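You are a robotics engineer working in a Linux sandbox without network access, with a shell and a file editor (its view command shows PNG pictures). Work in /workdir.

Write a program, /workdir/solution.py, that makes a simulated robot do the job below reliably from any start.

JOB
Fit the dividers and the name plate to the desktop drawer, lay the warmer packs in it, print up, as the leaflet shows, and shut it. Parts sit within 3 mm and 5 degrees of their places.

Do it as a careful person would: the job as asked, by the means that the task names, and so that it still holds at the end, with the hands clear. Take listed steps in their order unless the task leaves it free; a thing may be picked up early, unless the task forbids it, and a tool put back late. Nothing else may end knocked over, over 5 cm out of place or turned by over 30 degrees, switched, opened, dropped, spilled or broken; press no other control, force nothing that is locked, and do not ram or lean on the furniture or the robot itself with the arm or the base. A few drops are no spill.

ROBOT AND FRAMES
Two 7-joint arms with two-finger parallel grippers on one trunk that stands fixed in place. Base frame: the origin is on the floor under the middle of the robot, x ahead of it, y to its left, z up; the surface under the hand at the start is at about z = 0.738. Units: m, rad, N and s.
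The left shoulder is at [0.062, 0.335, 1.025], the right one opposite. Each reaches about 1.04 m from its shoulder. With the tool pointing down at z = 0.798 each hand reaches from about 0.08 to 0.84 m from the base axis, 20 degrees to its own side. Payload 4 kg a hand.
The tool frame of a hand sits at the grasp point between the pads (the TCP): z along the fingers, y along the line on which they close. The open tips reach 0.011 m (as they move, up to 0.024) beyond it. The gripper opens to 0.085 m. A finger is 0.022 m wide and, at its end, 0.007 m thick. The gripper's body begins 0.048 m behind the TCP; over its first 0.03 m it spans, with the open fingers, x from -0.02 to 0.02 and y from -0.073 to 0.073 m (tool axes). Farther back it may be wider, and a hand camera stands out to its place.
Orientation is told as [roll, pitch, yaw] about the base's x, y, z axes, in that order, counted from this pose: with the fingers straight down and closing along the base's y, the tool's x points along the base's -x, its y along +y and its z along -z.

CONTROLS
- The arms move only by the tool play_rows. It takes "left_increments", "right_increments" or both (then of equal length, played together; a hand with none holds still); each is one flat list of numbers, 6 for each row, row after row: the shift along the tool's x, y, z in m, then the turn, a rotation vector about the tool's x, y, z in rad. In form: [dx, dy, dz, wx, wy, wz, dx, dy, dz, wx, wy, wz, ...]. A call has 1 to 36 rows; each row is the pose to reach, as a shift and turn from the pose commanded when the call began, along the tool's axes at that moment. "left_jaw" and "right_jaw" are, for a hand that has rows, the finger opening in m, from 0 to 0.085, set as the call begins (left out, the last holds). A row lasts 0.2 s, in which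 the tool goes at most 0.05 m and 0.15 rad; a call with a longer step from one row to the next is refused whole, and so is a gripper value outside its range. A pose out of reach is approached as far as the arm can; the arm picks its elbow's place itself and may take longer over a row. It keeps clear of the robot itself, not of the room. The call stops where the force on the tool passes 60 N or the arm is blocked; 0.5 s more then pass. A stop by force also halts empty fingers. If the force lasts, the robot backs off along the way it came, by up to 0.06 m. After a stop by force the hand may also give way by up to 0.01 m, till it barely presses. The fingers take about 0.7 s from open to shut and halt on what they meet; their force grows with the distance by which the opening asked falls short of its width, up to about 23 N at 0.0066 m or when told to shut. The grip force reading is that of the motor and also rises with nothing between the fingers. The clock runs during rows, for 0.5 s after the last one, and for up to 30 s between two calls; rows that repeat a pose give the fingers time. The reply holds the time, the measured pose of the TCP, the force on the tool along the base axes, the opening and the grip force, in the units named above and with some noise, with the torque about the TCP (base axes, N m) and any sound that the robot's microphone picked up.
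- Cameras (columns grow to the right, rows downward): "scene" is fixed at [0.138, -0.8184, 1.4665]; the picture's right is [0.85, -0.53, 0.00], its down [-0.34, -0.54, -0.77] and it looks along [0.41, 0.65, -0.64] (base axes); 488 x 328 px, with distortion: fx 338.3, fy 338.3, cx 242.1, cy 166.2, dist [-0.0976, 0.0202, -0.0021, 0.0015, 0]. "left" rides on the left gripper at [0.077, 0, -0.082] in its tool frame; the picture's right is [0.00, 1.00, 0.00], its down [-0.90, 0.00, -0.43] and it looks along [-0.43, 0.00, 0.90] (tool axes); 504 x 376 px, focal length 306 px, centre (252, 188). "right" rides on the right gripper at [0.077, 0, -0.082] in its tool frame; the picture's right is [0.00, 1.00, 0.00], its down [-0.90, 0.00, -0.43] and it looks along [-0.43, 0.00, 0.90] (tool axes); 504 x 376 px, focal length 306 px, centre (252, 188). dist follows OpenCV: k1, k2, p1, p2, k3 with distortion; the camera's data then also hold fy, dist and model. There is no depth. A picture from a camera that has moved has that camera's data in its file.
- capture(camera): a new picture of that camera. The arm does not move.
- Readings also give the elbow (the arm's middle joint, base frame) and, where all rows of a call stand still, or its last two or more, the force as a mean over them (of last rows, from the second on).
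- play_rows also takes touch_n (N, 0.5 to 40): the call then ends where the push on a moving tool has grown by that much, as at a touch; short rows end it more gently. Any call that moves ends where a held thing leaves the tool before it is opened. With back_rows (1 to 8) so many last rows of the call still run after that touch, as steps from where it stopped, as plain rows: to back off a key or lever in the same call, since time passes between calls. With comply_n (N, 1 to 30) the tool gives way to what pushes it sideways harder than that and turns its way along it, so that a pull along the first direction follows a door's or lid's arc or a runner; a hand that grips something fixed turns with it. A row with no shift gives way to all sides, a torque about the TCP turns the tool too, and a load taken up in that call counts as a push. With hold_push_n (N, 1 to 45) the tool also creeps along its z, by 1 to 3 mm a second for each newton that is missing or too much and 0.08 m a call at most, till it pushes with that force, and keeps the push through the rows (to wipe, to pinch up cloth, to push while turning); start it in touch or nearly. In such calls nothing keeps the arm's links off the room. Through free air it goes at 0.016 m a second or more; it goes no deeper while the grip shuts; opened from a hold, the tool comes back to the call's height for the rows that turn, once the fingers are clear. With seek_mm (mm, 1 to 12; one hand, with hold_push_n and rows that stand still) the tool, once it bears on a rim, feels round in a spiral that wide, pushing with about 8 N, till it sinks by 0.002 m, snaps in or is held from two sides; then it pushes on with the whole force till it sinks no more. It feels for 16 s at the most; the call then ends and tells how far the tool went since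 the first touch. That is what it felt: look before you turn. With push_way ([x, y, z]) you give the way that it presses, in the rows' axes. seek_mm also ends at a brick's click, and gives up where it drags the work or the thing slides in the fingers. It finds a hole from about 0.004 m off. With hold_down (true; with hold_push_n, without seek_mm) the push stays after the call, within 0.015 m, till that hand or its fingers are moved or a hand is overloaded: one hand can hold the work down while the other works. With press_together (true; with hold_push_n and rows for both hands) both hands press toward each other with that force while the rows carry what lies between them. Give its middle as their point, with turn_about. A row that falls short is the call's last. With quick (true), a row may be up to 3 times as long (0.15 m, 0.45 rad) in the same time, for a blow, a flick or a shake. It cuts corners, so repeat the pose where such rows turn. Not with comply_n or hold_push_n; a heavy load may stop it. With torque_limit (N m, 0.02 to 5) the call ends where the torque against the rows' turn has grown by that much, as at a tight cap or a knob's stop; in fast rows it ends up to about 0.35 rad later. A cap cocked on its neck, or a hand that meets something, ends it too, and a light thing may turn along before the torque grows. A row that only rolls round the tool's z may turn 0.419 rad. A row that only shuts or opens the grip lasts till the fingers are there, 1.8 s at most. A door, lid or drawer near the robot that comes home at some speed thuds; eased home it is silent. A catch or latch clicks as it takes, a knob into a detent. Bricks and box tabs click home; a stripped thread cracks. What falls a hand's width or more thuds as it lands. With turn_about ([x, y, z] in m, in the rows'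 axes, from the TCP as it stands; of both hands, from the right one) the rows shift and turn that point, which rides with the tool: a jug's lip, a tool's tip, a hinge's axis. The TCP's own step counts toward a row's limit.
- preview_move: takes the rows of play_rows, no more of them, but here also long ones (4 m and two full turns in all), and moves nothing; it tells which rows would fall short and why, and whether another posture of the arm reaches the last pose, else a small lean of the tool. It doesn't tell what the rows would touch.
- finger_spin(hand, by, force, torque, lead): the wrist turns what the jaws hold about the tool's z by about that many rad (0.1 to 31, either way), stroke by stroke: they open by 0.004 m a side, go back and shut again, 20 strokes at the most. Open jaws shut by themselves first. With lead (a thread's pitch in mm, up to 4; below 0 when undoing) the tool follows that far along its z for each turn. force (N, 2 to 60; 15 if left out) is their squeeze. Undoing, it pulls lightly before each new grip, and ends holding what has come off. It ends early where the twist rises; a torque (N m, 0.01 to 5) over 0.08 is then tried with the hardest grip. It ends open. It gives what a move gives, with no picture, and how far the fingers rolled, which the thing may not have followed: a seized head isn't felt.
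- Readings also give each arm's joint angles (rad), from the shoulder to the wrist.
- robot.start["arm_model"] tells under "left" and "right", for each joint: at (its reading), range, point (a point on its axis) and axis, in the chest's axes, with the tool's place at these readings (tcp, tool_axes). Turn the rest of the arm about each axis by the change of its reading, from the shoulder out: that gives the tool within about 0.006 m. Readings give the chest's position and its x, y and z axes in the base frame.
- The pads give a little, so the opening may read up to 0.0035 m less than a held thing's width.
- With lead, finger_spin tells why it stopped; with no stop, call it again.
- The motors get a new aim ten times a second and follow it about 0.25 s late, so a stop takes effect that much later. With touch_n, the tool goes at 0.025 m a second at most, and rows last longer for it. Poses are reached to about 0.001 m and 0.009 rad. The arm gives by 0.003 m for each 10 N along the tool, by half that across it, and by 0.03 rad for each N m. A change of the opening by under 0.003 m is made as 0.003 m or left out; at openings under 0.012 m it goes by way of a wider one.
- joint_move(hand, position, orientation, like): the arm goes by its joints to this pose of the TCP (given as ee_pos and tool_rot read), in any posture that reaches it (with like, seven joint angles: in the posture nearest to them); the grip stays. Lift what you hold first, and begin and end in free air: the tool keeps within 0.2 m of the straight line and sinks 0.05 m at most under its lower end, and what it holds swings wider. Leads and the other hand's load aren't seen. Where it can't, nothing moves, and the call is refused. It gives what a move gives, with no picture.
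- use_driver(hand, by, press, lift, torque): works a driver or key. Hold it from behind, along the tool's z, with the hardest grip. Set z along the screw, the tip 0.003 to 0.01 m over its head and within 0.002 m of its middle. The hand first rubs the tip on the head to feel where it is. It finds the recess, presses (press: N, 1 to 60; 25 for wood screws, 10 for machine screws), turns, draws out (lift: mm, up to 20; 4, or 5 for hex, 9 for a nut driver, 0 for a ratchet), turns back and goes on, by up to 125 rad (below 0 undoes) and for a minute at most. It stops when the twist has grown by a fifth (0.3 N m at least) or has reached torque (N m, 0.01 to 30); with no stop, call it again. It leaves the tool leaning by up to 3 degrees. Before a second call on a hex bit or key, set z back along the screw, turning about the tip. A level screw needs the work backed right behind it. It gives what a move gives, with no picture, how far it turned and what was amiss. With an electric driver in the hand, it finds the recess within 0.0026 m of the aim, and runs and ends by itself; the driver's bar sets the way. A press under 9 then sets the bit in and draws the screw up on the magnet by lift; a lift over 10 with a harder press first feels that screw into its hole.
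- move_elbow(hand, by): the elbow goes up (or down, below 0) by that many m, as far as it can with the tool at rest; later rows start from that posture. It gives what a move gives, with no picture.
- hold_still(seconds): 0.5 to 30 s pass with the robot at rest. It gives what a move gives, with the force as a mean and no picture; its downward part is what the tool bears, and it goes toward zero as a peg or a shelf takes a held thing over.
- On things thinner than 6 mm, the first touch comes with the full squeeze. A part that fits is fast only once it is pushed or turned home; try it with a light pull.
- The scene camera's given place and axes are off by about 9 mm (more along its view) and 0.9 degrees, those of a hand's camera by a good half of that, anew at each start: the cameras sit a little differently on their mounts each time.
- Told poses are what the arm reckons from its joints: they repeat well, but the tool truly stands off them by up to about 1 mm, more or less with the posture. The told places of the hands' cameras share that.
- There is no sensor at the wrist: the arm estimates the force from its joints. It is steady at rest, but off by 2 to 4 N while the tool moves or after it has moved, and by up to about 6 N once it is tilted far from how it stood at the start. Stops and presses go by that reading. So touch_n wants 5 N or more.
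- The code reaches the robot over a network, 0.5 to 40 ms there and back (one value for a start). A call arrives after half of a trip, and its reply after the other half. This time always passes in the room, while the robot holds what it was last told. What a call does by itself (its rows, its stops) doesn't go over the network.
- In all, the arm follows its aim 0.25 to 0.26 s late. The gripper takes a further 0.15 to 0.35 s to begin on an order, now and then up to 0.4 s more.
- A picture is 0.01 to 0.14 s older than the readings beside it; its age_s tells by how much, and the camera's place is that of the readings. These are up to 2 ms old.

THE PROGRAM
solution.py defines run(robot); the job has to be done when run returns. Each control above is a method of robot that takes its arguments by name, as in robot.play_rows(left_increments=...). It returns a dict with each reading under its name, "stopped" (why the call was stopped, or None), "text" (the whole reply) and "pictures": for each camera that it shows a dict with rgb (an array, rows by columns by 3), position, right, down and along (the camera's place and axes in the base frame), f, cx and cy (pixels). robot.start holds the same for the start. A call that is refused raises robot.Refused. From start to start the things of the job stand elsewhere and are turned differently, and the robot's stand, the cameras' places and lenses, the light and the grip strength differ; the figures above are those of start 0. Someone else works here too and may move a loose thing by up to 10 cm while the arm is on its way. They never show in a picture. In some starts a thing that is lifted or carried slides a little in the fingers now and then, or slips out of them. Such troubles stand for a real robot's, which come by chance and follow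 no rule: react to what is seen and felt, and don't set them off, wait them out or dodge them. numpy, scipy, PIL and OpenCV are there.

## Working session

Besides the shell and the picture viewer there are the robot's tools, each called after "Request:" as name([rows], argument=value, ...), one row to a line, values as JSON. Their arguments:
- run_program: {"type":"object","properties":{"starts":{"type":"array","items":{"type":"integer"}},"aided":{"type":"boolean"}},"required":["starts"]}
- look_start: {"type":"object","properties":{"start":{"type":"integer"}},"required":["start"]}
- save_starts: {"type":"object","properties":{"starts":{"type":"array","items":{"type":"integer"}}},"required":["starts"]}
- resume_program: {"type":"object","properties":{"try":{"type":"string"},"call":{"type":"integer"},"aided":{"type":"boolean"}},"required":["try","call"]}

Start 0 reads:
time: 0.0
left_ee_pos: [0.5416, 0.0404, 1.0778]
left_tool_rot: [0.002, 0.0, 0.0]
left_ft_force: [0.0, 0.0, 0.0]
left_torque: [0.0, 0.0, 0.0]
left_opening: 0.0851
left_grasp_force: 0.1
left_joint angles: [0.419, 0.653, -0.291, 0.855, 0.176, 1.655, 2.505]
left_elbow: [0.294, 0.232, 1.3601]
right_ee_pos: [0.4383, -0.4033, 1.0581]
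right_tool_rot: [0.0, 0.0, 0.002]
right_ft_force: [0.0, 0.0, 0.0]
right_torque: [0.0, 0.0, 0.0]
right_opening: 0.0851
right_grasp_force: 0.0
right_joint angles: [0.778, 0.391, 1.386, 1.637, -0.387, 1.44, -2.494]
right_elbow: [0.1859, -0.2211, 1.411]
chest position: [-0.0, -0.0001, 1.0248]
chest axes: [[1.0, -0.0003, 0.0], [0.0003, 1.0, 0.0], [0.0, 0.0, 1.0]]
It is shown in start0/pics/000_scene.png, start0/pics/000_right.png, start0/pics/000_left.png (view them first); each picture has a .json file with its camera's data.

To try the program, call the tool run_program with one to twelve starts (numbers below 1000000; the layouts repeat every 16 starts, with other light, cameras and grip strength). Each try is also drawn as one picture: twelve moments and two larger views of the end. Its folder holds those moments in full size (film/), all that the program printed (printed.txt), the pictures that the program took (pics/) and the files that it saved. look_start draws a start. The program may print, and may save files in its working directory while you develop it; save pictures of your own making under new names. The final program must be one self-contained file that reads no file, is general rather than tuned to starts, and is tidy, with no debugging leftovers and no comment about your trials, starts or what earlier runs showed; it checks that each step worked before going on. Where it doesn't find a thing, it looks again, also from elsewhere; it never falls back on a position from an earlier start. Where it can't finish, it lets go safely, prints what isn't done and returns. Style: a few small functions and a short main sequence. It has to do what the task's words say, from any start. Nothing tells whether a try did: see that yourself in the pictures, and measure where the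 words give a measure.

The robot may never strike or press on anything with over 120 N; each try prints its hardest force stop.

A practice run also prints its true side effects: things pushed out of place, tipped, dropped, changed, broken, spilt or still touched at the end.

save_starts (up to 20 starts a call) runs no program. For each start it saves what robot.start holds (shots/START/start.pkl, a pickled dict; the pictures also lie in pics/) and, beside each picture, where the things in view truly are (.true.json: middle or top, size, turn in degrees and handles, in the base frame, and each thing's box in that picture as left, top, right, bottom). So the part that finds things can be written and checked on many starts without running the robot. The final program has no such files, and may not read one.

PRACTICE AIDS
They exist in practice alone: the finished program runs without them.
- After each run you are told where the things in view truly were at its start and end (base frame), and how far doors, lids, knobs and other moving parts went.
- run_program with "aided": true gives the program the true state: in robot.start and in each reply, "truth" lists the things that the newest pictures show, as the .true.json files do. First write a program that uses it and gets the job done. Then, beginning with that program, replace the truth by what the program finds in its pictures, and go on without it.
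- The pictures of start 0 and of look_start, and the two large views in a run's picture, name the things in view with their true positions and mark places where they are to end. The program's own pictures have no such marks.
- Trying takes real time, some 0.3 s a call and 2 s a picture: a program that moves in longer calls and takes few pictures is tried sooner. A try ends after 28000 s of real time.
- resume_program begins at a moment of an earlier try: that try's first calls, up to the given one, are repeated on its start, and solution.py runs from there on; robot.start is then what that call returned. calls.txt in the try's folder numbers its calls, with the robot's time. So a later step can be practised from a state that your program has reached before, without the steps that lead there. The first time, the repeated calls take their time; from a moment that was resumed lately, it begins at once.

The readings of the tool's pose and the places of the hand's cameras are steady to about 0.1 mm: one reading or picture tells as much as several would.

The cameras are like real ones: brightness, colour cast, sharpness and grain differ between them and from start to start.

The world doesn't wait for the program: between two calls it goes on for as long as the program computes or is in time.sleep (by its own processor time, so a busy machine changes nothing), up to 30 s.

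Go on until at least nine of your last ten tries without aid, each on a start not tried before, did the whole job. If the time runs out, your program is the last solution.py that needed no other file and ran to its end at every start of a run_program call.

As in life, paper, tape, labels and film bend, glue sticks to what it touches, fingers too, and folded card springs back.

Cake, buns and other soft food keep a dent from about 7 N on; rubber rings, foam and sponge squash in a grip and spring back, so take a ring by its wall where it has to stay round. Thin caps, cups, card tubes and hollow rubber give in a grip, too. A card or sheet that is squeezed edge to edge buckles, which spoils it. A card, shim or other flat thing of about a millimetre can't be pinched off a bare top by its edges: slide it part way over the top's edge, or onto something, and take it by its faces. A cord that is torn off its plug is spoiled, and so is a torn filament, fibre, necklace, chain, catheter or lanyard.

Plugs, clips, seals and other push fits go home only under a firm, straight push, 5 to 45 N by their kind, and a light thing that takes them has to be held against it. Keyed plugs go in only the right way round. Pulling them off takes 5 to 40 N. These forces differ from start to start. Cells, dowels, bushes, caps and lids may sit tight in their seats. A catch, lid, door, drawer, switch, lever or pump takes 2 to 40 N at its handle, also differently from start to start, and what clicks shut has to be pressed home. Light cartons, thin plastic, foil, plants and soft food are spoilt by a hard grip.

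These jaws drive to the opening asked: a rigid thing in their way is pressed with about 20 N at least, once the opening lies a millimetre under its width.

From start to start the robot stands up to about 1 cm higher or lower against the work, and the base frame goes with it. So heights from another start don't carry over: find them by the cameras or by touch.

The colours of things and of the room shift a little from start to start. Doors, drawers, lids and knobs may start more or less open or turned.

```bash
cd /workdir && ls -laR . | head -50 && cat start0/pics/*.json; nproc; python3 -V
```

```text
.:
total 16
drwxr-xr-x  4 agent agent 4096 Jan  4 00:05 .
drwxr-xr-x 22 root  root  4096 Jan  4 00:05 ..
drwxr-xr-x  2 agent agent 4096 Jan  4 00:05 pics
drwxr-xr-x  3 agent agent 4096 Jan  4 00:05 start0

./pics:
total 8
drwxr-xr-x 2 agent agent 4096 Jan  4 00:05 .
drwxr-xr-x 4 agent agent 4096 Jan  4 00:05 ..

./start0:
total 12
drwxr-xr-x 3 agent agent 4096 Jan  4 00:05 .
drwxr-xr-x 4 agent agent 4096 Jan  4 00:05 ..
drwxr-xr-x 2 agent agent 4096 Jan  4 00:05 pics

./start0/pics:
total 728
drwxr-xr-x 2 agent agent   4096 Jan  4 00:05 .
drwxr-xr-x 3 agent agent   4096 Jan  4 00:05 ..
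-rw-r--r-- 1 agent agent    195 Jan  1  1970 000_left.json
-rw-r--r-- 1 agent agent 218562 Jan  1  1970 000_left.png
-rw-r--r-- 1 agent agent    196 Jan  1  1970 000_right.json
-rw-r--r-- 1 agent agent 264373 Jan  1  1970 000_right.png
-rw-r--r-- 1 agent agent    276 Jan  1  1970 000_scene.json
-rw-r--r-- 1 agent agent 237563 Jan  1  1970 000_scene.png
{"position": [0.4648, 0.0396, 1.1595], "right": [0.0011, 1.0, -0.0003], "down": [0.9038, -0.0008, 0.428], "along": [0.428, -0.0007, -0.9038], "f": 306.5, "cx": 252.0, "cy": 188.0, "age_s": 0.019}{"position": [0.3613, -0.4038, 1.14], "right": [-0.0011, 1.0, -0.0025], "down": [0.9036, 0.0021, 0.4284], "along": [0.4284, -0.0018, -0.9036], "f": 306.5, "cx": 252.0, "cy": 188.0, "age_s": 0.035}{"position": [0.138, -0.8184, 1.4665], "right": [0.8476, -0.5306, 0.0], "down": [-0.3392, -0.5418, -0.769], "along": [0.4081, 0.6518, -0.6393], "f": 338.3, "cx": 242.1, "cy": 166.2, "fy": 338.3, "dist": [-0.0976, 0.0202, -0.0021, 0.0015, 0], "model": "radial", "age_s": 0.037}2
Python 3.13.15
```

View /workdir/start0/pics/000_scene.png

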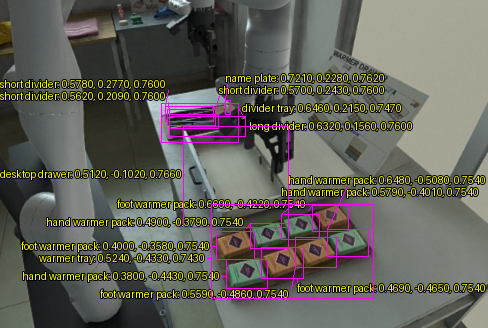

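View /workdir/start0/pics/000_right.png

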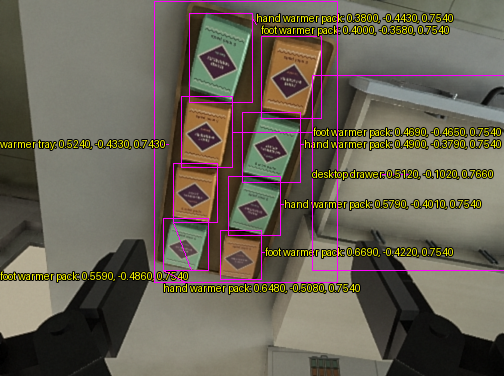

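View /workdir/start0/pics/000_left.png

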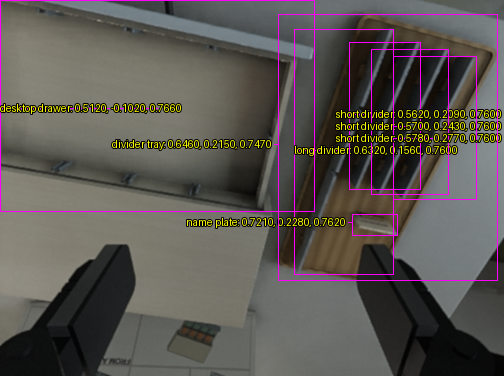

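Request:
save_starts(starts=[0,1,2,3,4,5,6,7,8,9,10,11,12,13,14,15])

```text
shots/0: start.pkl, pics/000_scene.true.json, pics/000_right.true.json, pics/000_left.true.json
shots/1: start.pkl, pics/000_scene.true.json, pics/000_right.true.json, pics/000_left.true.json
shots/2: start.pkl, pics/000_scene.true.json, pics/000_right.true.json, pics/000_left.true.json
shots/3: start.pkl, pics/000_scene.true.json, pics/000_right.true.json, pics/000_left.true.json
shots/4: start.pkl, pics/000_scene.true.json, pics/000_right.true.json, pics/000_left.true.json
shots/5: start.pkl, pics/000_scene.true.json, pics/000_right.true.json, pics/000_left.true.json
shots/6: start.pkl, pics/000_scene.true.json, pics/000_right.true.json, pics/000_left.true.json
shots/7: start.pkl, pics/000_scene.true.json, pics/000_right.true.json, pics/000_left.true.json
shots/8: start.pkl, pics/000_scene.true.json, pics/000_right.true.json, pics/000_left.true.json
shots/9: start.pkl, pics/000_scene.true.json, pics/000_right.true.json, pics/000_left.true.json
shots/10: start.pkl, pics/000_scene.true.json, pics/000_right.true.json, pics/000_left.true.json
shots/11: start.pkl, pics/000_scene.true.json, pics/000_right.true.json, pics/000_left.true.json
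shots/12: start.pkl, pics/000_scene.true.json, pics/000_right.true.json, pics/000_left.true.json
shots/13: start.pkl, pics/000_scene.true.json, pics/000_right.true.json, pics/000_left.true.json
shots/14: start.pkl, pics/000_scene.true.json, pics/000_right.true.json, pics/000_left.true.json
shots/15: start.pkl, pics/000_scene.true.json, pics/000_right.true.json, pics/000_left.true.json
```

Request:
look_start(start=1)

```text
time: 0.0
left_ee_pos: [0.4462, 0.1122, 1.0523]
left_tool_rot: [0.0, 0.0, 0.0]
left_ft_force: [0.0, 0.0, 0.0]
left_torque: [0.0, 0.0, 0.0]
left_opening: 0.0852
left_grasp_force: 0.2
left_joint angles: [0.15, 0.377, -0.534, 1.428, 0.192, 1.389, 2.454]
left_elbow: [0.2111, 0.3139, 1.417]
right_ee_pos: [0.4128, -0.2022, 1.0973]
right_tool_rot: [0.0, 0.0, -0.002]
right_ft_force: [0.0, 0.0, 0.0]
right_torque: [0.0, 0.0, 0.0]
right_opening: 0.0852
right_grasp_force: 0.0
right_joint angles: [-0.236, 0.211, -0.726, 1.511, 0.141, 1.471, 2.646]
right_elbow: [0.14, -0.3561, 1.437]
chest position: [0.0002, 0.0, 1.0249]
chest axes: [[1.0, 0.0001, 0.0], [-0.0001, 1.0, 0.0], [0.0, 0.0, 1.0]]
pictures: runs/002_start1/pics/000_scene.png, runs/002_start1/pics/000_right.png, runs/002_start1/pics/000_left.png
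```

```bash
cd /workdir && ls -R shots/0; python3 -c "
import json
for c in ['scene','right','left']:
    d=json.load(open(f'shots/0/pics/000_{c}.true.json'))
    print(c)
    if isinstance(d,list):
        for t in d: print(t)
    else: print(json.dumps(d))
"; python3 -c "
import pickle
d=pickle.load(open('shots/0/start.pkl','rb'))
for k,v in d.items():
    if k!='pictures': print(k,':',v)
for k,v in d['pictures'].items(): print(k,{a:(b if a!='rgb' else b.shape) for a,b in v.items()})
"; pip list 2>/dev/null
```

```text
shots/0:
pics
start.pkl

shots/0/pics:
000_left.json
000_left.png
000_left.true.json
000_right.json
000_right.png
000_right.true.json
000_scene.json
000_scene.png
000_scene.true.json
scene
{"time_s": 0.0, "things": [{"name": "long divider", "centre": [0.632, 0.156, 0.76], "size": [0.359, 0.004, 0.032], "yaw": -13.0, "tilt": 0, "foot_top_z": [0.744, 0.776], "box": [169, 116, 245, 136]}, {"name": "short divider", "centre": [0.562, 0.209, 0.76], "size": [0.189, 0.004, 0.032], "yaw": -13.0, "tilt": 0, "foot_top_z": [0.744, 0.776], "box": [169, 114, 218, 128]}, {"name": "short divider", "centre": [0.57, 0.243, 0.76], "size": [0.189, 0.004, 0.032], "yaw": -13.0, "tilt": 0, "foot_top_z": [0.744, 0.776], "box": [167, 109, 215, 125]}, {"name": "short divider", "centre": [0.578, 0.277, 0.76], "size": [0.189, 0.004, 0.032], "yaw": -13.0, "tilt": 0, "foot_top_z": [0.744, 0.776], "box": [165, 106, 213, 121]}, {"name": "name plate", "centre": [0.721, 0.228, 0.762], "size": [0.06, 0.003, 0.036], "yaw": -103.0, "tilt": 0, "foot_top_z": [0.744, 0.78], "box": [225, 100, 230, 114]}, {"name": "foot warmer pack", "centre": [0.4, -0.358, 0.754], "size": [0.056, 0.086, 0.02], "yaw": -101.0, "tilt": 0, "foot_top_z": [0.744, 0.764], "box": [216, 231, 254, 259]}, {"name": "foot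 warmer pack", "centre": [0.469, -0.465, 0.754], "size": [0.056, 0.086, 0.02], "yaw": -102.0, "tilt": 0, "foot_top_z": [0.744, 0.764], "box": [261, 247, 303, 278]}, {"name": "foot warmer pack", "centre": [0.559, -0.486, 0.754], "size": [0.056, 0.086, 0.02], "yaw": 79.0, "tilt": 0, "foot_top_z": [0.744, 0.764], "box": [295, 237, 336, 267]}, {"name": "foot warmer pack", "centre": [0.669, -0.422, 0.754], "size": [0.056, 0.086, 0.02], "yaw": -100.0, "tilt": 0, "foot_top_z": [0.744, 0.764], "box": [312, 205, 348, 231]}, {"name": "hand warmer pack", "centre": [0.38, -0.443, 0.754], "size": [0.056, 0.086, 0.02], "yaw": -108.0, "tilt": 0, "foot_top_z": [0.744, 0.764], "box": [226, 259, 267, 288]}, {"name": "hand warmer pack", "centre": [0.49, -0.379, 0.754], "size": [0.056, 0.086, 0.02], "yaw": 74.0, "tilt": 0, "foot_top_z": [0.744, 0.764], "box": [250, 223, 288, 248]}, {"name": "hand warmer pack", "centre": [0.579, -0.401, 0.754], "size": [0.056, 0.086, 0.02], "yaw": -107.0, "tilt": 0, "foot_top_z": [0.744, 0.764], "box": [281, 214, 319, 239]}, {"name": "hand warmer pack", "centre": [0.648, -0.508, 0.754], "size": [0.056, 0.086, 0.02], "yaw": -106.0, "tilt": 0, "foot_top_z": [0.744, 0.764], "box": [327, 229, 368, 256]}, {"name": "warmer tray", "centre": [0.524, -0.433, 0.743], "size": [0.18, 0.385, 0.01], "yaw": -104.0, "tilt": 0, "foot_top_z": [0.738, 0.748], "box": [211, 204, 373, 298]}, {"name": "desktop drawer", "centre": [0.512, -0.102, 0.766], "handles": [[0.416, -0.083, 0.774]], "moves": "slides", "axis": [-0.98, 0.2, 0.0], "now": 0.1948, "shut_open": [0.0, 0.2], "box": [183, 126, 288, 227]}, {"name": "divider tray", "centre": [0.646, 0.215, 0.747], "size": [0.18, 0.385, 0.018], "yaw": -103.0, "tilt": 0, "foot_top_z": [0.738, 0.756], "box": [161, 103, 238, 142]}]}
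right
{"time_s": 0.0, "things": [{"name": "long divider", "centre": [0.632, 0.156, 0.76], "size": [0.359, 0.004, 0.032], "yaw": -13.0, "tilt": 0, "foot_top_z": [0.744, 0.776]}, {"name": "short divider", "centre": [0.562, 0.209, 0.76], "size": [0.189, 0.004, 0.032], "yaw": -13.0, "tilt": 0, "foot_top_z": [0.744, 0.776]}, {"name": "short divider", "centre": [0.57, 0.243, 0.76], "size": [0.189, 0.004, 0.032], "yaw": -13.0, "tilt": 0, "foot_top_z": [0.744, 0.776]}, {"name": "short divider", "centre": [0.578, 0.277, 0.76], "size": [0.189, 0.004, 0.032], "yaw": -13.0, "tilt": 0, "foot_top_z": [0.744, 0.776]}, {"name": "name plate", "centre": [0.721, 0.228, 0.762], "size": [0.06, 0.003, 0.036], "yaw": -103.0, "tilt": 0, "foot_top_z": [0.744, 0.78]}, {"name": "foot warmer pack", "centre": [0.4, -0.358, 0.754], "size": [0.056, 0.086, 0.02], "yaw": -101.0, "tilt": 0, "foot_top_z": [0.744, 0.764], "box": [261, 36, 321, 118]}, {"name": "foot warmer pack", "centre": [0.469, -0.465, 0.754], "size": [0.056, 0.086, 0.02], "yaw": -102.0, "tilt": 0, "foot_top_z": [0.744, 0.764], "box": [181, 96, 232, 167]}, {"name": "foot warmer pack", "centre": [0.559, -0.486, 0.754], "size": [0.056, 0.086, 0.02], "yaw": 79.0, "tilt": 0, "foot_top_z": [0.744, 0.764], "box": [173, 163, 217, 222]}, {"name": "foot warmer pack", "centre": [0.669, -0.422, 0.754], "size": [0.056, 0.086, 0.02], "yaw": -100.0, "tilt": 0, "foot_top_z": [0.744, 0.764], "box": [220, 230, 261, 279]}, {"name": "hand warmer pack", "centre": [0.38, -0.443, 0.754], "size": [0.056, 0.086, 0.02], "yaw": -108.0, "tilt": 0, "foot_top_z": [0.744, 0.764], "box": [189, 13, 252, 102]}, {"name": "hand warmer pack", "centre": [0.49, -0.379, 0.754], "size": [0.056, 0.086, 0.02], "yaw": 74.0, "tilt": 0, "foot_top_z": [0.744, 0.764], "box": [242, 112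, 300, 182]}, {"name": "hand warmer pack", "centre": [0.579, -0.401, 0.754], "size": [0.056, 0.086, 0.02], "yaw": -107.0, "tilt": 0, "foot_top_z": [0.744, 0.764], "box": [228, 176, 280, 235]}, {"name": "hand warmer pack", "centre": [0.648, -0.508, 0.754], "size": [0.056, 0.086, 0.02], "yaw": -106.0, "tilt": 0, "foot_top_z": [0.744, 0.764], "box": [163, 218, 208, 270]}, {"name": "warmer tray", "centre": [0.524, -0.433, 0.743], "size": [0.18, 0.385, 0.01], "yaw": -104.0, "tilt": 0, "foot_top_z": [0.738, 0.748], "box": [154, 1, 337, 282]}, {"name": "desktop drawer", "centre": [0.512, -0.102, 0.766], "handles": [[0.416, -0.083, 0.774]], "moves": "slides", "axis": [-0.98, 0.2, 0.0], "now": 0.1948, "shut_open": [0.0, 0.2], "box": [312, 75, 504, 270]}, {"name": "divider tray", "centre": [0.646, 0.215, 0.747], "size": [0.18, 0.385, 0.018], "yaw": -103.0, "tilt": 0, "foot_top_z": [0.738, 0.756]}]}
left
{"time_s": 0.0, "things": [{"name": "long divider", "centre": [0.632, 0.156, 0.76], "size": [0.359, 0.004, 0.032], "yaw": -13.0, "tilt": 0, "foot_top_z": [0.744, 0.776], "box": [294, 29, 393, 274]}, {"name": "short divider", "centre": [0.562, 0.209, 0.76], "size": [0.189, 0.004, 0.032], "yaw": -13.0, "tilt": 0, "foot_top_z": [0.744, 0.776], "box": [349, 42, 420, 189]}, {"name": "short divider", "centre": [0.57, 0.243, 0.76], "size": [0.189, 0.004, 0.032], "yaw": -13.0, "tilt": 0, "foot_top_z": [0.744, 0.776], "box": [371, 49, 448, 194]}, {"name": "short divider", "centre": [0.578, 0.277, 0.76], "size": [0.189, 0.004, 0.032], "yaw": -13.0, "tilt": 0, "foot_top_z": [0.744, 0.776], "box": [393, 56, 476, 199]}, {"name": "name plate", "centre": [0.721, 0.228, 0.762], "size": [0.06, 0.003, 0.036], "yaw": -103.0, "tilt": 0, "foot_top_z": [0.744, 0.78], "box": [352, 214, 397, 235]}, {"name":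 "foot warmer pack", "centre": [0.4, -0.358, 0.754], "size": [0.056, 0.086, 0.02], "yaw": -101.0, "tilt": 0, "foot_top_z": [0.744, 0.764]}, {"name": "foot warmer pack", "centre": [0.469, -0.465, 0.754], "size": [0.056, 0.086, 0.02], "yaw": -102.0, "tilt": 0, "foot_top_z": [0.744, 0.764]}, {"name": "foot warmer pack", "centre": [0.559, -0.486, 0.754], "size": [0.056, 0.086, 0.02], "yaw": 79.0, "tilt": 0, "foot_top_z": [0.744, 0.764]}, {"name": "foot warmer pack", "centre": [0.669, -0.422, 0.754], "size": [0.056, 0.086, 0.02], "yaw": -100.0, "tilt": 0, "foot_top_z": [0.744, 0.764]}, {"name": "hand warmer pack", "centre": [0.38, -0.443, 0.754], "size": [0.056, 0.086, 0.02], "yaw": -108.0, "tilt": 0, "foot_top_z": [0.744, 0.764]}, {"name": "hand warmer pack", "centre": [0.49, -0.379, 0.754], "size": [0.056, 0.086, 0.02], "yaw": 74.0, "tilt": 0, "foot_top_z": [0.744, 0.764]}, {"name": "hand warmer pack", "centre": [0.579, -0.401, 0.754], "size": [0.056, 0.086, 0.02], "yaw": -107.0, "tilt": 0, "foot_top_z": [0.744, 0.764]}, {"name": "hand warmer pack", "centre": [0.648, -0.508, 0.754], "size": [0.056, 0.086, 0.02], "yaw": -106.0, "tilt": 0, "foot_top_z": [0.744, 0.764]}, {"name": "warmer tray", "centre": [0.524, -0.433, 0.743], "size": [0.18, 0.385, 0.01], "yaw": -104.0, "tilt": 0, "foot_top_z": [0.738, 0.748]}, {"name": "desktop drawer", "centre": [0.512, -0.102, 0.766], "handles": [[0.416, -0.083, 0.774]], "moves": "slides", "axis": [-0.98, 0.2, 0.0], "now": 0.1948, "shut_open": [0.0, 0.2], "box": [0, 0, 314, 211]}, {"name": "divider tray", "centre": [0.646, 0.215, 0.747], "size": [0.18, 0.385, 0.018], "yaw": -103.0, "tilt": 0, "foot_top_z": [0.738, 0.756], "box": [278, 14, 497, 280]}]}
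stopped : None
text : time: 0.0
left_ee_pos: [0.5416, 0.0404, 1.0778]
left_tool_rot: [0.002, 0.0, 0.0]
left_ft_force: [0.0, 0.0, 0.0]
left_torque: [0.0, 0.0, 0.0]
left_opening: 0.0851
left_grasp_force: 0.1
left_joint angles: [0.419, 0.653, -0.291, 0.855, 0.176, 1.655, 2.505]
left_elbow: [0.294, 0.232, 1.3601]
right_ee_pos: [0.4383, -0.4033, 1.0581]
right_tool_rot: [0.0, 0.0, 0.002]
right_ft_force: [0.0, 0.0, 0.0]
right_torque: [0.0, 0.0, 0.0]
right_opening: 0.0851
right_grasp_force: 0.0
right_joint angles: [0.778, 0.391, 1.386, 1.637, -0.387, 1.44, -2.494]
right_elbow: [0.1859, -0.2211, 1.411]
chest position: [-0.0, -0.0001, 1.0248]
chest axes: [[1.0, -0.0003, 0.0], [0.0003, 1.0, 0.0], [0.0, 0.0, 1.0]]
time : 0.0
left_ee_pos : [0.5416, 0.0404, 1.0778]
left_tool_rot : [0.002, 0.0, 0.0]
left_ft_force : [0.0, 0.0, 0.0]
left_torque : [0.0, 0.0, 0.0]
left_opening : 0.0851
left_grasp_force : 0.1
left_joint angles : [0.419, 0.653, -0.291, 0.855, 0.176, 1.655, 2.505]
left_elbow : [0.294, 0.232, 1.3601]
right_ee_pos : [0.4383, -0.4033, 1.0581]
right_tool_rot : [0.0, 0.0, 0.002]
right_ft_force : [0.0, 0.0, 0.0]
right_torque : [0.0, 0.0, 0.0]
right_opening : 0.0851
right_grasp_force : 0.0
right_joint angles : [0.778, 0.391, 1.386, 1.637, -0.387, 1.44, -2.494]
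right_elbow : [0.1859, -0.2211, 1.411]
chest position : [-0.0, -0.0001, 1.0248]
chest axes : [[1.0, -0.0003, 0.0], [0.0003, 1.0, 0.0], [0.0, 0.0, 1.0]]
arm_model : {'left': {'at': [0.41853, 0.65223, -0.29077, 0.85591, 0.17628, 1.65422, 2.50437], 'range': [[-3.05433, 3.05433], [-2.19911, 2.19911], [-3.05433, 3.05433], [0.03491, 2.53073], [-3.05433, 3.05433], [-2.04204, 2.04204], [-3.05433, 3.05433]], 'point': [[0.06, 0.33, -0.1284], [0.0622, 0.3349, 0.0], [0.1814, 0.2888, 0.1672], [0.2943, 0.232, 0.3355], [0.4574, 0.1033, 0.3537], [0.5421, 0.0403, 0.3624], [0.5419, 0.0405, 0.1949]], 'axis': [[0.0, 0.0, -1.0], [0.4065, 0.9137, 0.0], [0.5545, -0.2467, 0.7948], [0.5975, 0.7827, -0.1739], [0.8009, -0.5932, 0.0819], [0.5951, 0.8036, 0.0008], [-0.0007, 0.0015, -1.0]], 'slides': [False, False, False, False, False, False, False], 'tcp': [0.5418, 0.0407, 0.0529], 'tool_axes': [[-1.0, 0.0002, 0.0007], [0.0002, 1.0, 0.0015], [-0.0007, 0.0015, -1.0]]}, 'right': {'at': [0.77877, 0.39183, 1.38579, 1.63642, -0.38764, 1.4392, -2.49408], 'range': [[-3.05433, 3.05433], [-2.19911, 2.19911], [-3.05433, 3.05433], [0.03491, 2.53073], [-3.05433, 3.05433], [-2.04204, 2.04204], [-3.05433, 3.05433]], 'point': [[0.06, -0.33, -0.1284], [0.0638, -0.3338, 0.0], [0.1254, -0.2819, 0.1944], [0.1859, -0.2206, 0.3865], [0.3542, -0.3401, 0.3569], [0.4382, -0.4031, 0.343], [0.4384, -0.4031, 0.1756]], 'axis': [[0.0, 0.0, 1.0], [-0.7024, 0.7117, 0.0], [-0.2717, -0.2682, -0.9242], [0.5174, 0.769, -0.3753], [-0.7919, 0.5965, 0.1307], [0.6017, 0.7988, -0.0005], [-0.0001, 0.0008, 1.0]], 'slides': [False, False, False, False, False, False, False], 'tcp': [0.4384, -0.4032, 0.0335], 'tool_axes': [[-1.0, -0.002, -0.0001], [-0.002, 1.0, -0.0008], [0.0001, -0.0008, -1.0]]}}
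scene {'position': array([ 0.138 , -0.8184,  1.4665]), 'right': array([ 0.8476, -0.5306,  0.    ]), 'down': array([-0.3392, -0.5418, -0.769 ]), 'along': array([ 0.4081,  0.6518, -0.6393]), 'f': 338.3, 'cx': 242.1, 'cy': 166.2, 'fy': 338.3, 'dist': array([-0.0976,  0.0202, -0.0021,  0.0015,  0.    ]), 'model': 'radial', 'age_s': 0.037, 'rgb': (328, 488, 3)}
right {'position': array([ 0.3613, -0.4038,  1.14  ]), 'right': array([-0.0011,  1.    , -0.0025]), 'down': array([0.9036, 0.0021, 0.4284]), 'along': array([ 0.4284, -0.0018, -0.9036]), 'f': 306.5, 'cx': 252.0, 'cy': 188.0, 'age_s': 0.035, 'rgb': (376, 504, 3)}
left {'position': array([0.4648, 0.0396, 1.1595]), 'right': array([ 1.1e-03,  1.0e+00, -3.0e-04]), 'down': array([ 9.038e-01, -8.000e-04,  4.280e-01]), 'along': array([ 4.280e-01, -7.000e-04, -9.038e-01]), 'f': 306.5, 'cx': 252.0, 'cy': 188.0, 'age_s': 0.019, 'rgb': (376, 504, 3)}
```

```bash
cd /workdir && mkdir -p my && python3 -c "
import pickle,numpy as np,cv2
for c in ['scene','left','right']:
  for h in range(2):
    ims=[]
    for s in range(h*8,h*8+8):
        d=pickle.load(open(f'shots/{s}/start.pkl','rb'))
        im=np.ascontiguousarray(np.array(d['pictures'][c]['rgb'])[:,:,::-1])
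        cv2.putText(im,str(s),(5,20),0,0.7,(0,255,255),2)
        ims.append(im)
    ims.append(ims[0]*0)
    cv2.imwrite(f'my/all_{c}{h}.png',np.vstack([np.hstack(ims[i*3:i*3+3]) for i in range(3)]))
"
```

```text
(no output)
```

View /workdir/my/all_scene0.png

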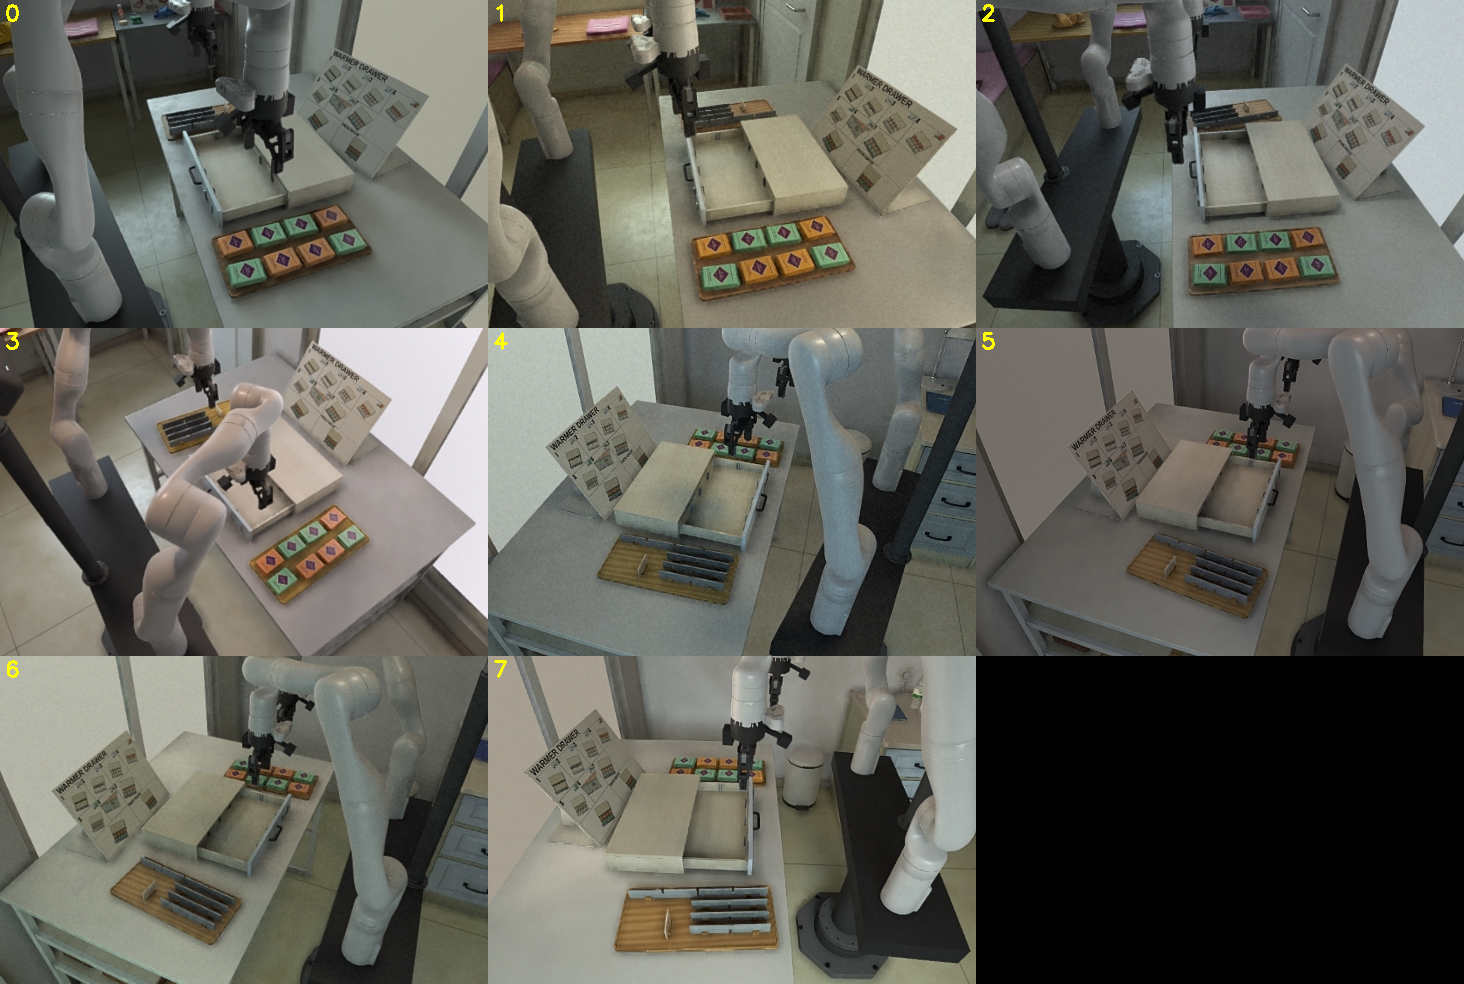

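View /workdir/my/all_scene1.png

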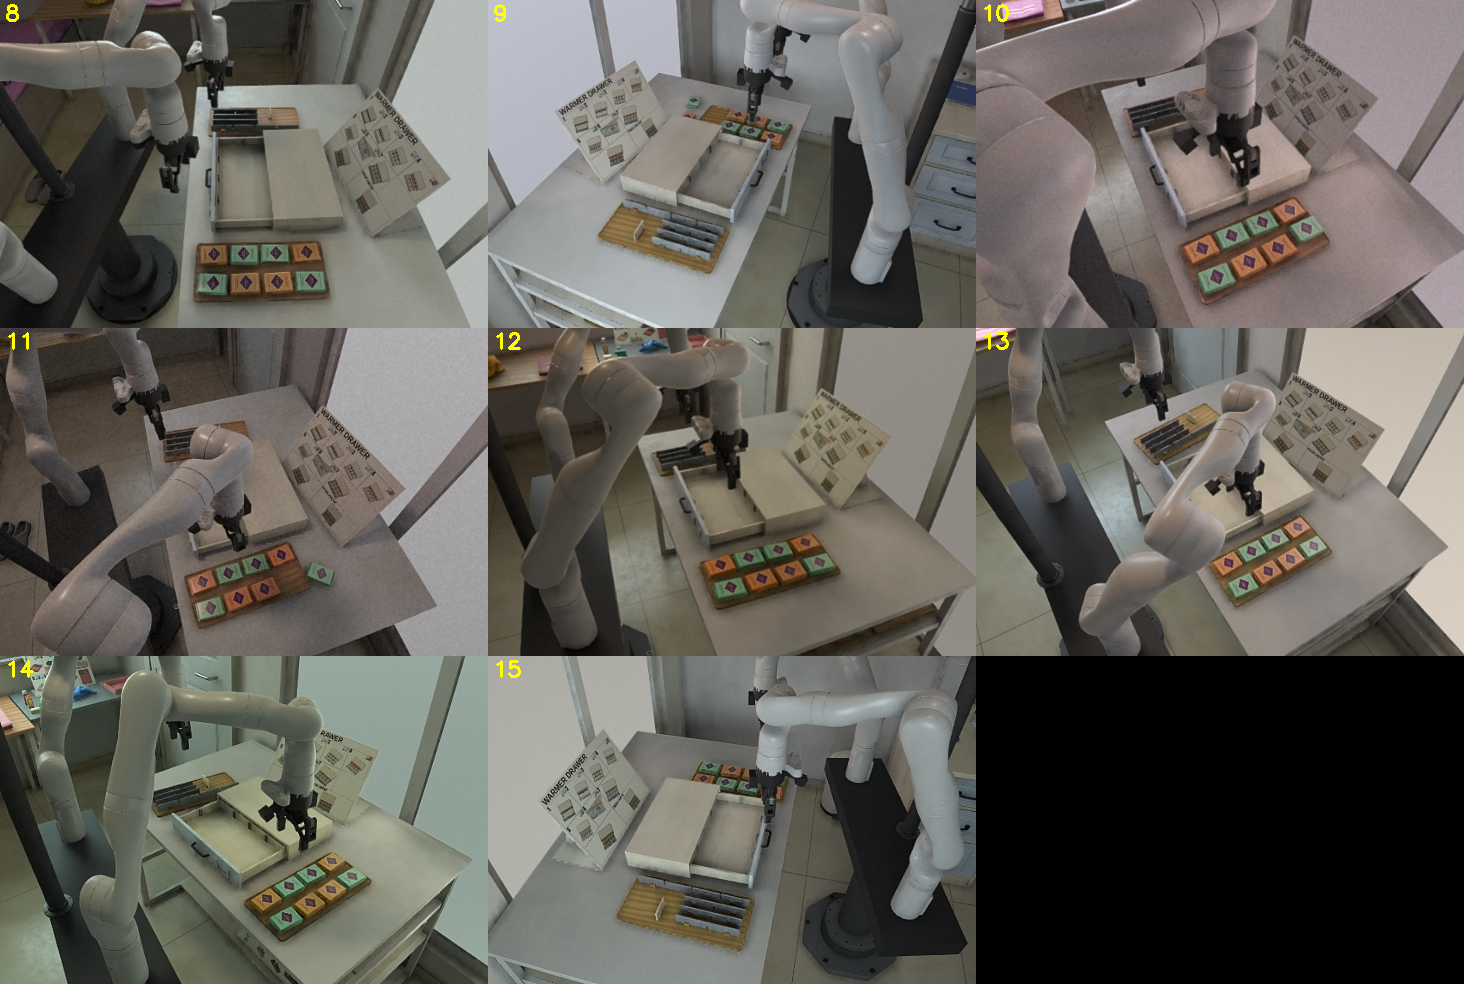

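View /workdir/my/all_left0.png

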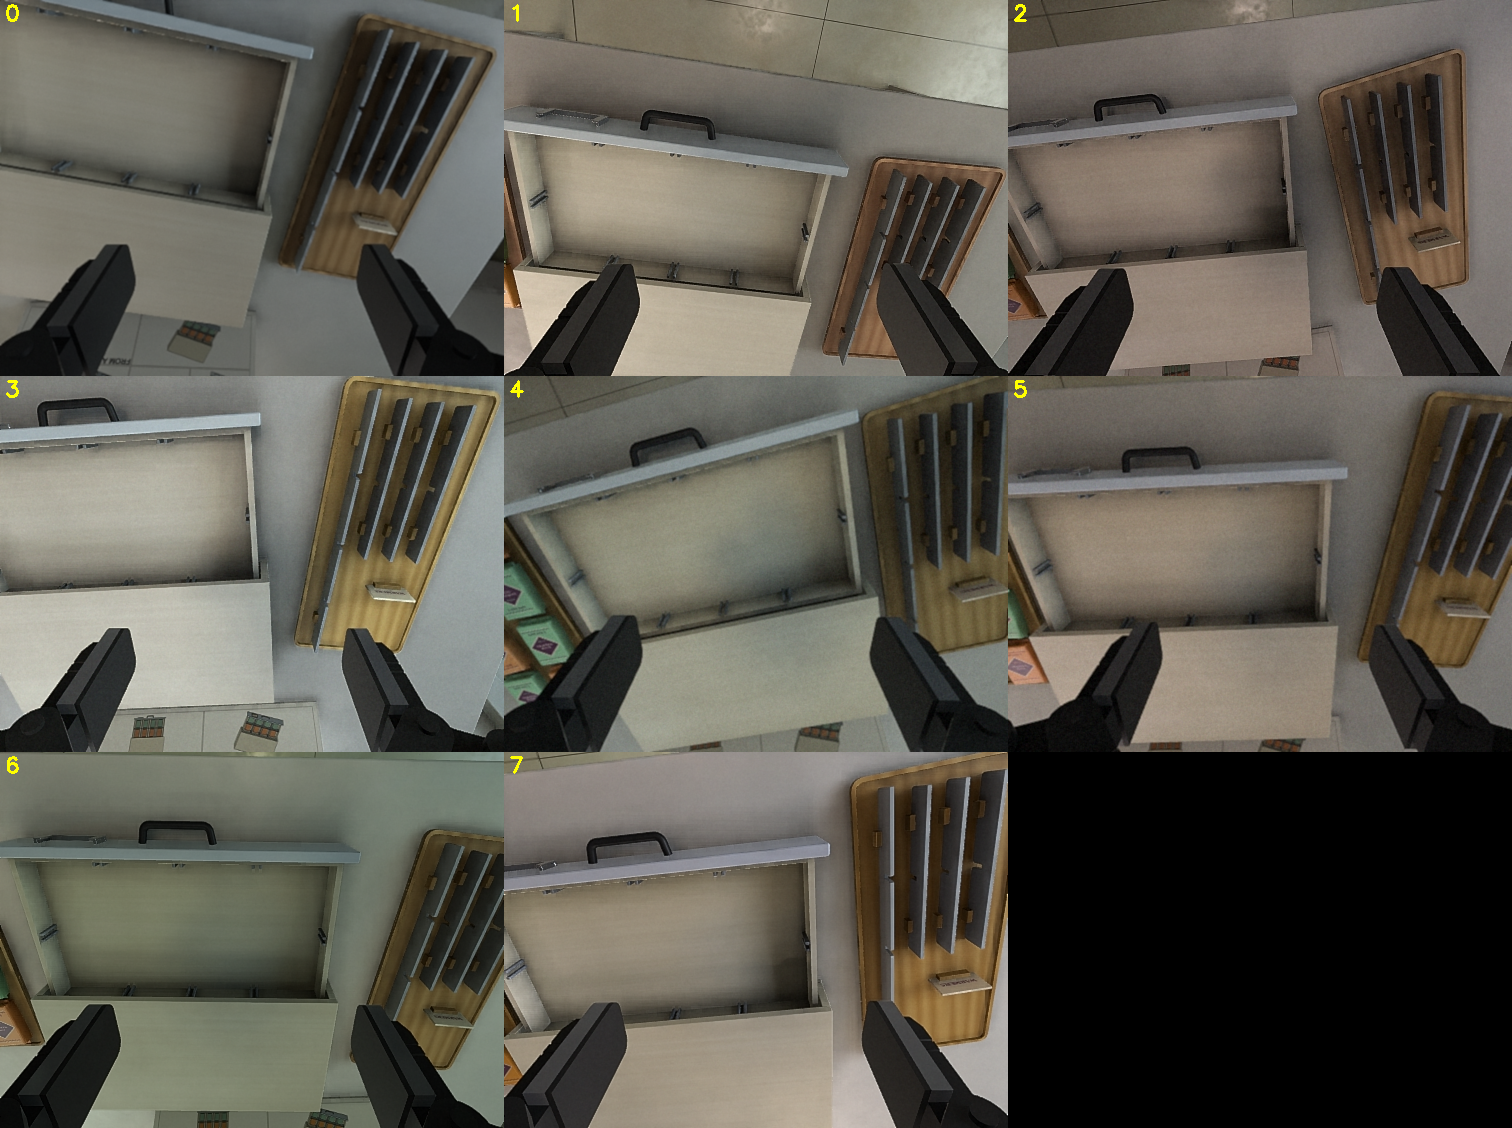

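```bash
cd /workdir && python3 -c "
import json,pickle,numpy as np
for s in range(16):
    d=json.load(open(f'shots/{s}/pics/000_scene.true.json'))['things']
    p=pickle.load(open(f'shots/{s}/start.pkl','rb'))
    print('==',s,p['left_ee_pos'],p['right_ee_pos'],p['pictures']['scene']['position'], len(d))
    o=''
    for t in d:
        n=t['name']
        if n=='desktop drawer': print('  drawer',t['centre'],t['handles'],t['axis'],t['now'],t['shut_open'])
        elif 'pack' in n: pass
        elif n=='short divider': pass
        else: o+=' %s %s %s %s;'%(n[:6],t['centre'],t['size'] if s<3 else '',t['yaw'])
    print(' ',o)
    print('  ',set((t['name'][:5],tuple(t['size'])) for t in d if 'size' in t)==set((t['name'][:5],tuple(t['size'])) for t in json.load(open('shots/0/pics/000_scene.true.json'))['things'] if 'size' in t), sum('foot' in t['name'] for t in d))
"
```

```text
== 0 [0.5416, 0.0404, 1.0778] [0.4383, -0.4033, 1.0581] [ 0.138  -0.8184  1.4665] 16
  drawer [0.512, -0.102, 0.766] [[0.416, -0.083, 0.774]] [-0.98, 0.2, 0.0] 0.1948 [0.0, 0.2]
   long d [0.632, 0.156, 0.76] [0.359, 0.004, 0.032] -13.0; name p [0.721, 0.228, 0.762] [0.06, 0.003, 0.036] -103.0; warmer [0.524, -0.433, 0.743] [0.18, 0.385, 0.01] -104.0; divide [0.646, 0.215, 0.747] [0.18, 0.385, 0.018] -103.0;
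   True 4
== 1 [0.4462, 0.1122, 1.0523] [0.4128, -0.2022, 1.0973] [ 0.2947 -0.7755  1.4489] 15
  drawer [0.545, 0.007, 0.763] [[0.447, 0.022, 0.772]] [-0.99, 0.15, 0.0] 0.1899 [0.0, 0.2]
   long d [0.7, 0.279, 0.758] [0.359, 0.004, 0.032] -6.0; name p [0.779, 0.362, 0.76] [0.06, 0.003, 0.036] -96.0; warmer [0.572, -0.325, 0.741] [0.18, 0.385, 0.01] -99.0;
   False 4
== 2 [0.4388, 0.1373, 1.0898] [0.444, -0.3132, 1.1164] [ 0.5296 -0.8215  1.5076] 16
  drawer [0.525, -0.009, 0.776] [[0.427, -0.019, 0.784]] [-0.99, -0.11, 0.0] 0.1832 [0.0, 0.2]
   long d [0.598, 0.297, 0.77] [0.359, 0.004, 0.032] 17.0; name p [0.638, 0.404, 0.772] [0.06, 0.003, 0.036] -73.0; warmer [0.631, -0.342, 0.753] [0.18, 0.385, 0.01] -85.0; divide [0.58, 0.355, 0.757] [0.18, 0.385, 0.018] -73.0;
   True 4
== 3 [0.4957, 0.2228, 1.0644] [0.4191, -0.1893, 1.0784] [ 0.0844 -0.696   1.937 ] 16
  drawer [0.5, 0.043, 0.772] [[0.402, 0.037, 0.781]] [-1.0, -0.06, 0.0] 0.1779 [0.0, 0.2]
   long d [0.566, 0.344, 0.767]  -5.0; name p [0.645, 0.427, 0.769]  -95.0; divide [0.572, 0.404, 0.754]  -95.0; warmer [0.588, -0.293, 0.75]  -85.0;
   True 4
== 4 [0.4387, 0.1363, 1.0537] [0.4299, -0.1629, 1.0977] [0.0149 0.9678 1.6734] 16
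  drawer [0.486, 0.057, 0.767] [[0.39, 0.033, 0.775]] [-0.97, -0.25, 0.0] 0.2 [0.0, 0.2]
   long d [0.541, 0.336, 0.761]  17.0; name p [0.583, 0.442, 0.763]  -73.0; deskto [0.719, 0.117, 0.775]  -76.0; divide [0.524, 0.393, 0.748]  -73.0;
   False 4
== 5 [0.4544, 0.0691, 1.0384] [0.4525, -0.301, 1.0771] [0.1993 1.0102 1.6611] 16
  drawer [0.507, -0.04, 0.765] [[0.408, -0.045, 0.773]] [-1.0, -0.06, 0.0] 0.1817 [0.0, 0.2]
   long d [0.538, 0.266, 0.759]  -3.0; name p [0.614, 0.352, 0.761]  -93.0; warmer [0.593, -0.36, 0.742]  -87.0; deskto [0.729, -0.027, 0.773]  -87.0;
   False 4
== 6 [0.4534, 0.0769, 1.0581] [0.4856, -0.244, 1.0479] [0.1154 1.003  1.7093] 16
  drawer [0.51, -0.002, 0.765] [[0.411, -0.001, 0.774]] [-1.0, 0.01, 0.0] 0.1795 [0.0, 0.2]
   long d [0.61, 0.303, 0.76]  -6.0; name p [0.689, 0.385, 0.762]  -96.0; warmer [0.571, -0.357, 0.743]  -88.0; deskto [0.73, -0.004, 0.774]  -91.0;
   False 4
== 7 [0.4905, 0.2339, 1.0263] [0.4442, -0.1189, 1.0668] [0.4269 0.8881 1.4642] 16
  drawer [0.555, 0.117, 0.77] [[0.456, 0.108, 0.778]] [-0.99, -0.1, 0.0] 0.1763 [0.0, 0.2]
   long d [0.586, 0.401, 0.764]  11.0; name p [0.639, 0.502, 0.766]  -79.0; divide [0.575, 0.459, 0.751]  -79.0; deskto [0.771, 0.139, 0.778]  -84.0;
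   False 4
== 8 [0.4691, 0.2741, 1.0166] [0.4528, -0.0761, 1.0376] [ 0.6772 -0.5393  1.6241] 16
  drawer [0.543, 0.153, 0.758] [[0.447, 0.133, 0.767]] [-0.98, -0.2, 0.0] 0.1805 [0.0, 0.2]
   long d [0.576, 0.434, 0.753]  10.0; name p [0.629, 0.535, 0.755]  -80.0; divide [0.566, 0.493, 0.74]  -80.0; warmer [0.674, -0.157, 0.736]  -79.0;
   True 4
== 9 [0.4492, 0.0991, 1.0948] [0.4174, -0.1927, 1.1052] [0.3305 1.0577 1.7301] 15
  drawer [0.522, 0.02, 0.76] [[0.425, 0.037, 0.768]] [-0.99, 0.17, 0.0] 0.1908 [0.0, 0.2]
   long d [0.678, 0.258, 0.754]  -8.0; name p [0.759, 0.338, 0.756]  -98.0; warmer [0.541, -0.306, 0.737]  -101.0;
   False 4
== 10 [0.4365, 0.1433, 1.0528] [0.4414, -0.3172, 1.1032] [ 0.2213 -0.6607  1.5544] 16
  drawer [0.487, 0.001, 0.769] [[0.389, 0.014, 0.778]] [-0.99, 0.13, 0.0] 0.1928 [0.0, 0.2]
   long d [0.601, 0.25, 0.764]  -9.0; name p [0.684, 0.328, 0.766]  -99.0; warmer [0.524, -0.333, 0.747]  -96.0; divide [0.611, 0.309, 0.751]  -99.0;
   True 4
== 11 [0.435, 0.1487, 1.1164] [0.4992, -0.2149, 1.0319] [ 0.3846 -0.5444  1.7192] 15
  drawer [0.507, 0.062, 0.771] [[0.409, 0.076, 0.779]] [-0.99, 0.14, 0.0] 0.1783 [0.0, 0.2]
   long d [0.623, 0.322, 0.765]  -14.0; warmer [0.522, -0.273, 0.748]  -96.0; deskto [0.724, 0.031, 0.779]  -98.0;
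   False 4
== 12 [0.4999, 0.2138, 1.0288] [0.5065, -0.1971, 1.0466] [ 0.2342 -1.0232  1.642 ] 16
  drawer [0.529, 0.043, 0.775] [[0.43, 0.041, 0.783]] [-1.0, -0.02, 0.0] 0.1858 [0.0, 0.2]
   long d [0.592, 0.322, 0.769]  3.0; name p [0.658, 0.415, 0.771]  -87.0; warmer [0.608, -0.289, 0.752]  -90.0; divide [0.589, 0.382, 0.756]  -87.0;
   True 4
== 13 [0.4362, 0.1453, 1.1098] [0.4717, -0.2704, 1.0926] [ 0.0935 -0.779   1.9093] 15
  drawer [0.524, 0.01, 0.768] [[0.426, 0.012, 0.776]] [-1.0, 0.02, 0.0] 0.1849 [0.0, 0.2]
   long d [0.636, 0.312, 0.762]  8.0; name p [0.694, 0.41, 0.764]  -82.0; warmer [0.591, -0.309, 0.745]  -91.0;
   False 4
== 14 [0.4376, 0.142, 1.0988] [0.5204, -0.3498, 1.0223] [ 0.0068 -0.9668  1.6635] 16
  drawer [0.502, 0.001, 0.763] [[0.404, -0.013, 0.771]] [-0.99, -0.14, 0.0] 0.1957 [0.0, 0.2]
   long d [0.565, 0.299, 0.757]  -1.0; name p [0.637, 0.388, 0.759]  -91.0; warmer [0.633, -0.329, 0.74]  -84.0; divide [0.566, 0.359, 0.744]  -91.0;
   True 4
== 15 [0.5043, 0.2024, 1.0358] [0.4864, -0.2429, 1.0353] [0.6307 1.0219 1.7707] 16
  drawer [0.563, 0.05, 0.771] [[0.467, 0.074, 0.779]] [-0.97, 0.24, 0.0] 0.1889 [0.0, 0.2]
   long d [0.718, 0.28, 0.765]  -15.0; name p [0.809, 0.348, 0.767]  -105.0; warmer [0.557, -0.28, 0.748]  -105.0; divide [0.734, 0.338, 0.752]  -105.0;
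   True 4
```

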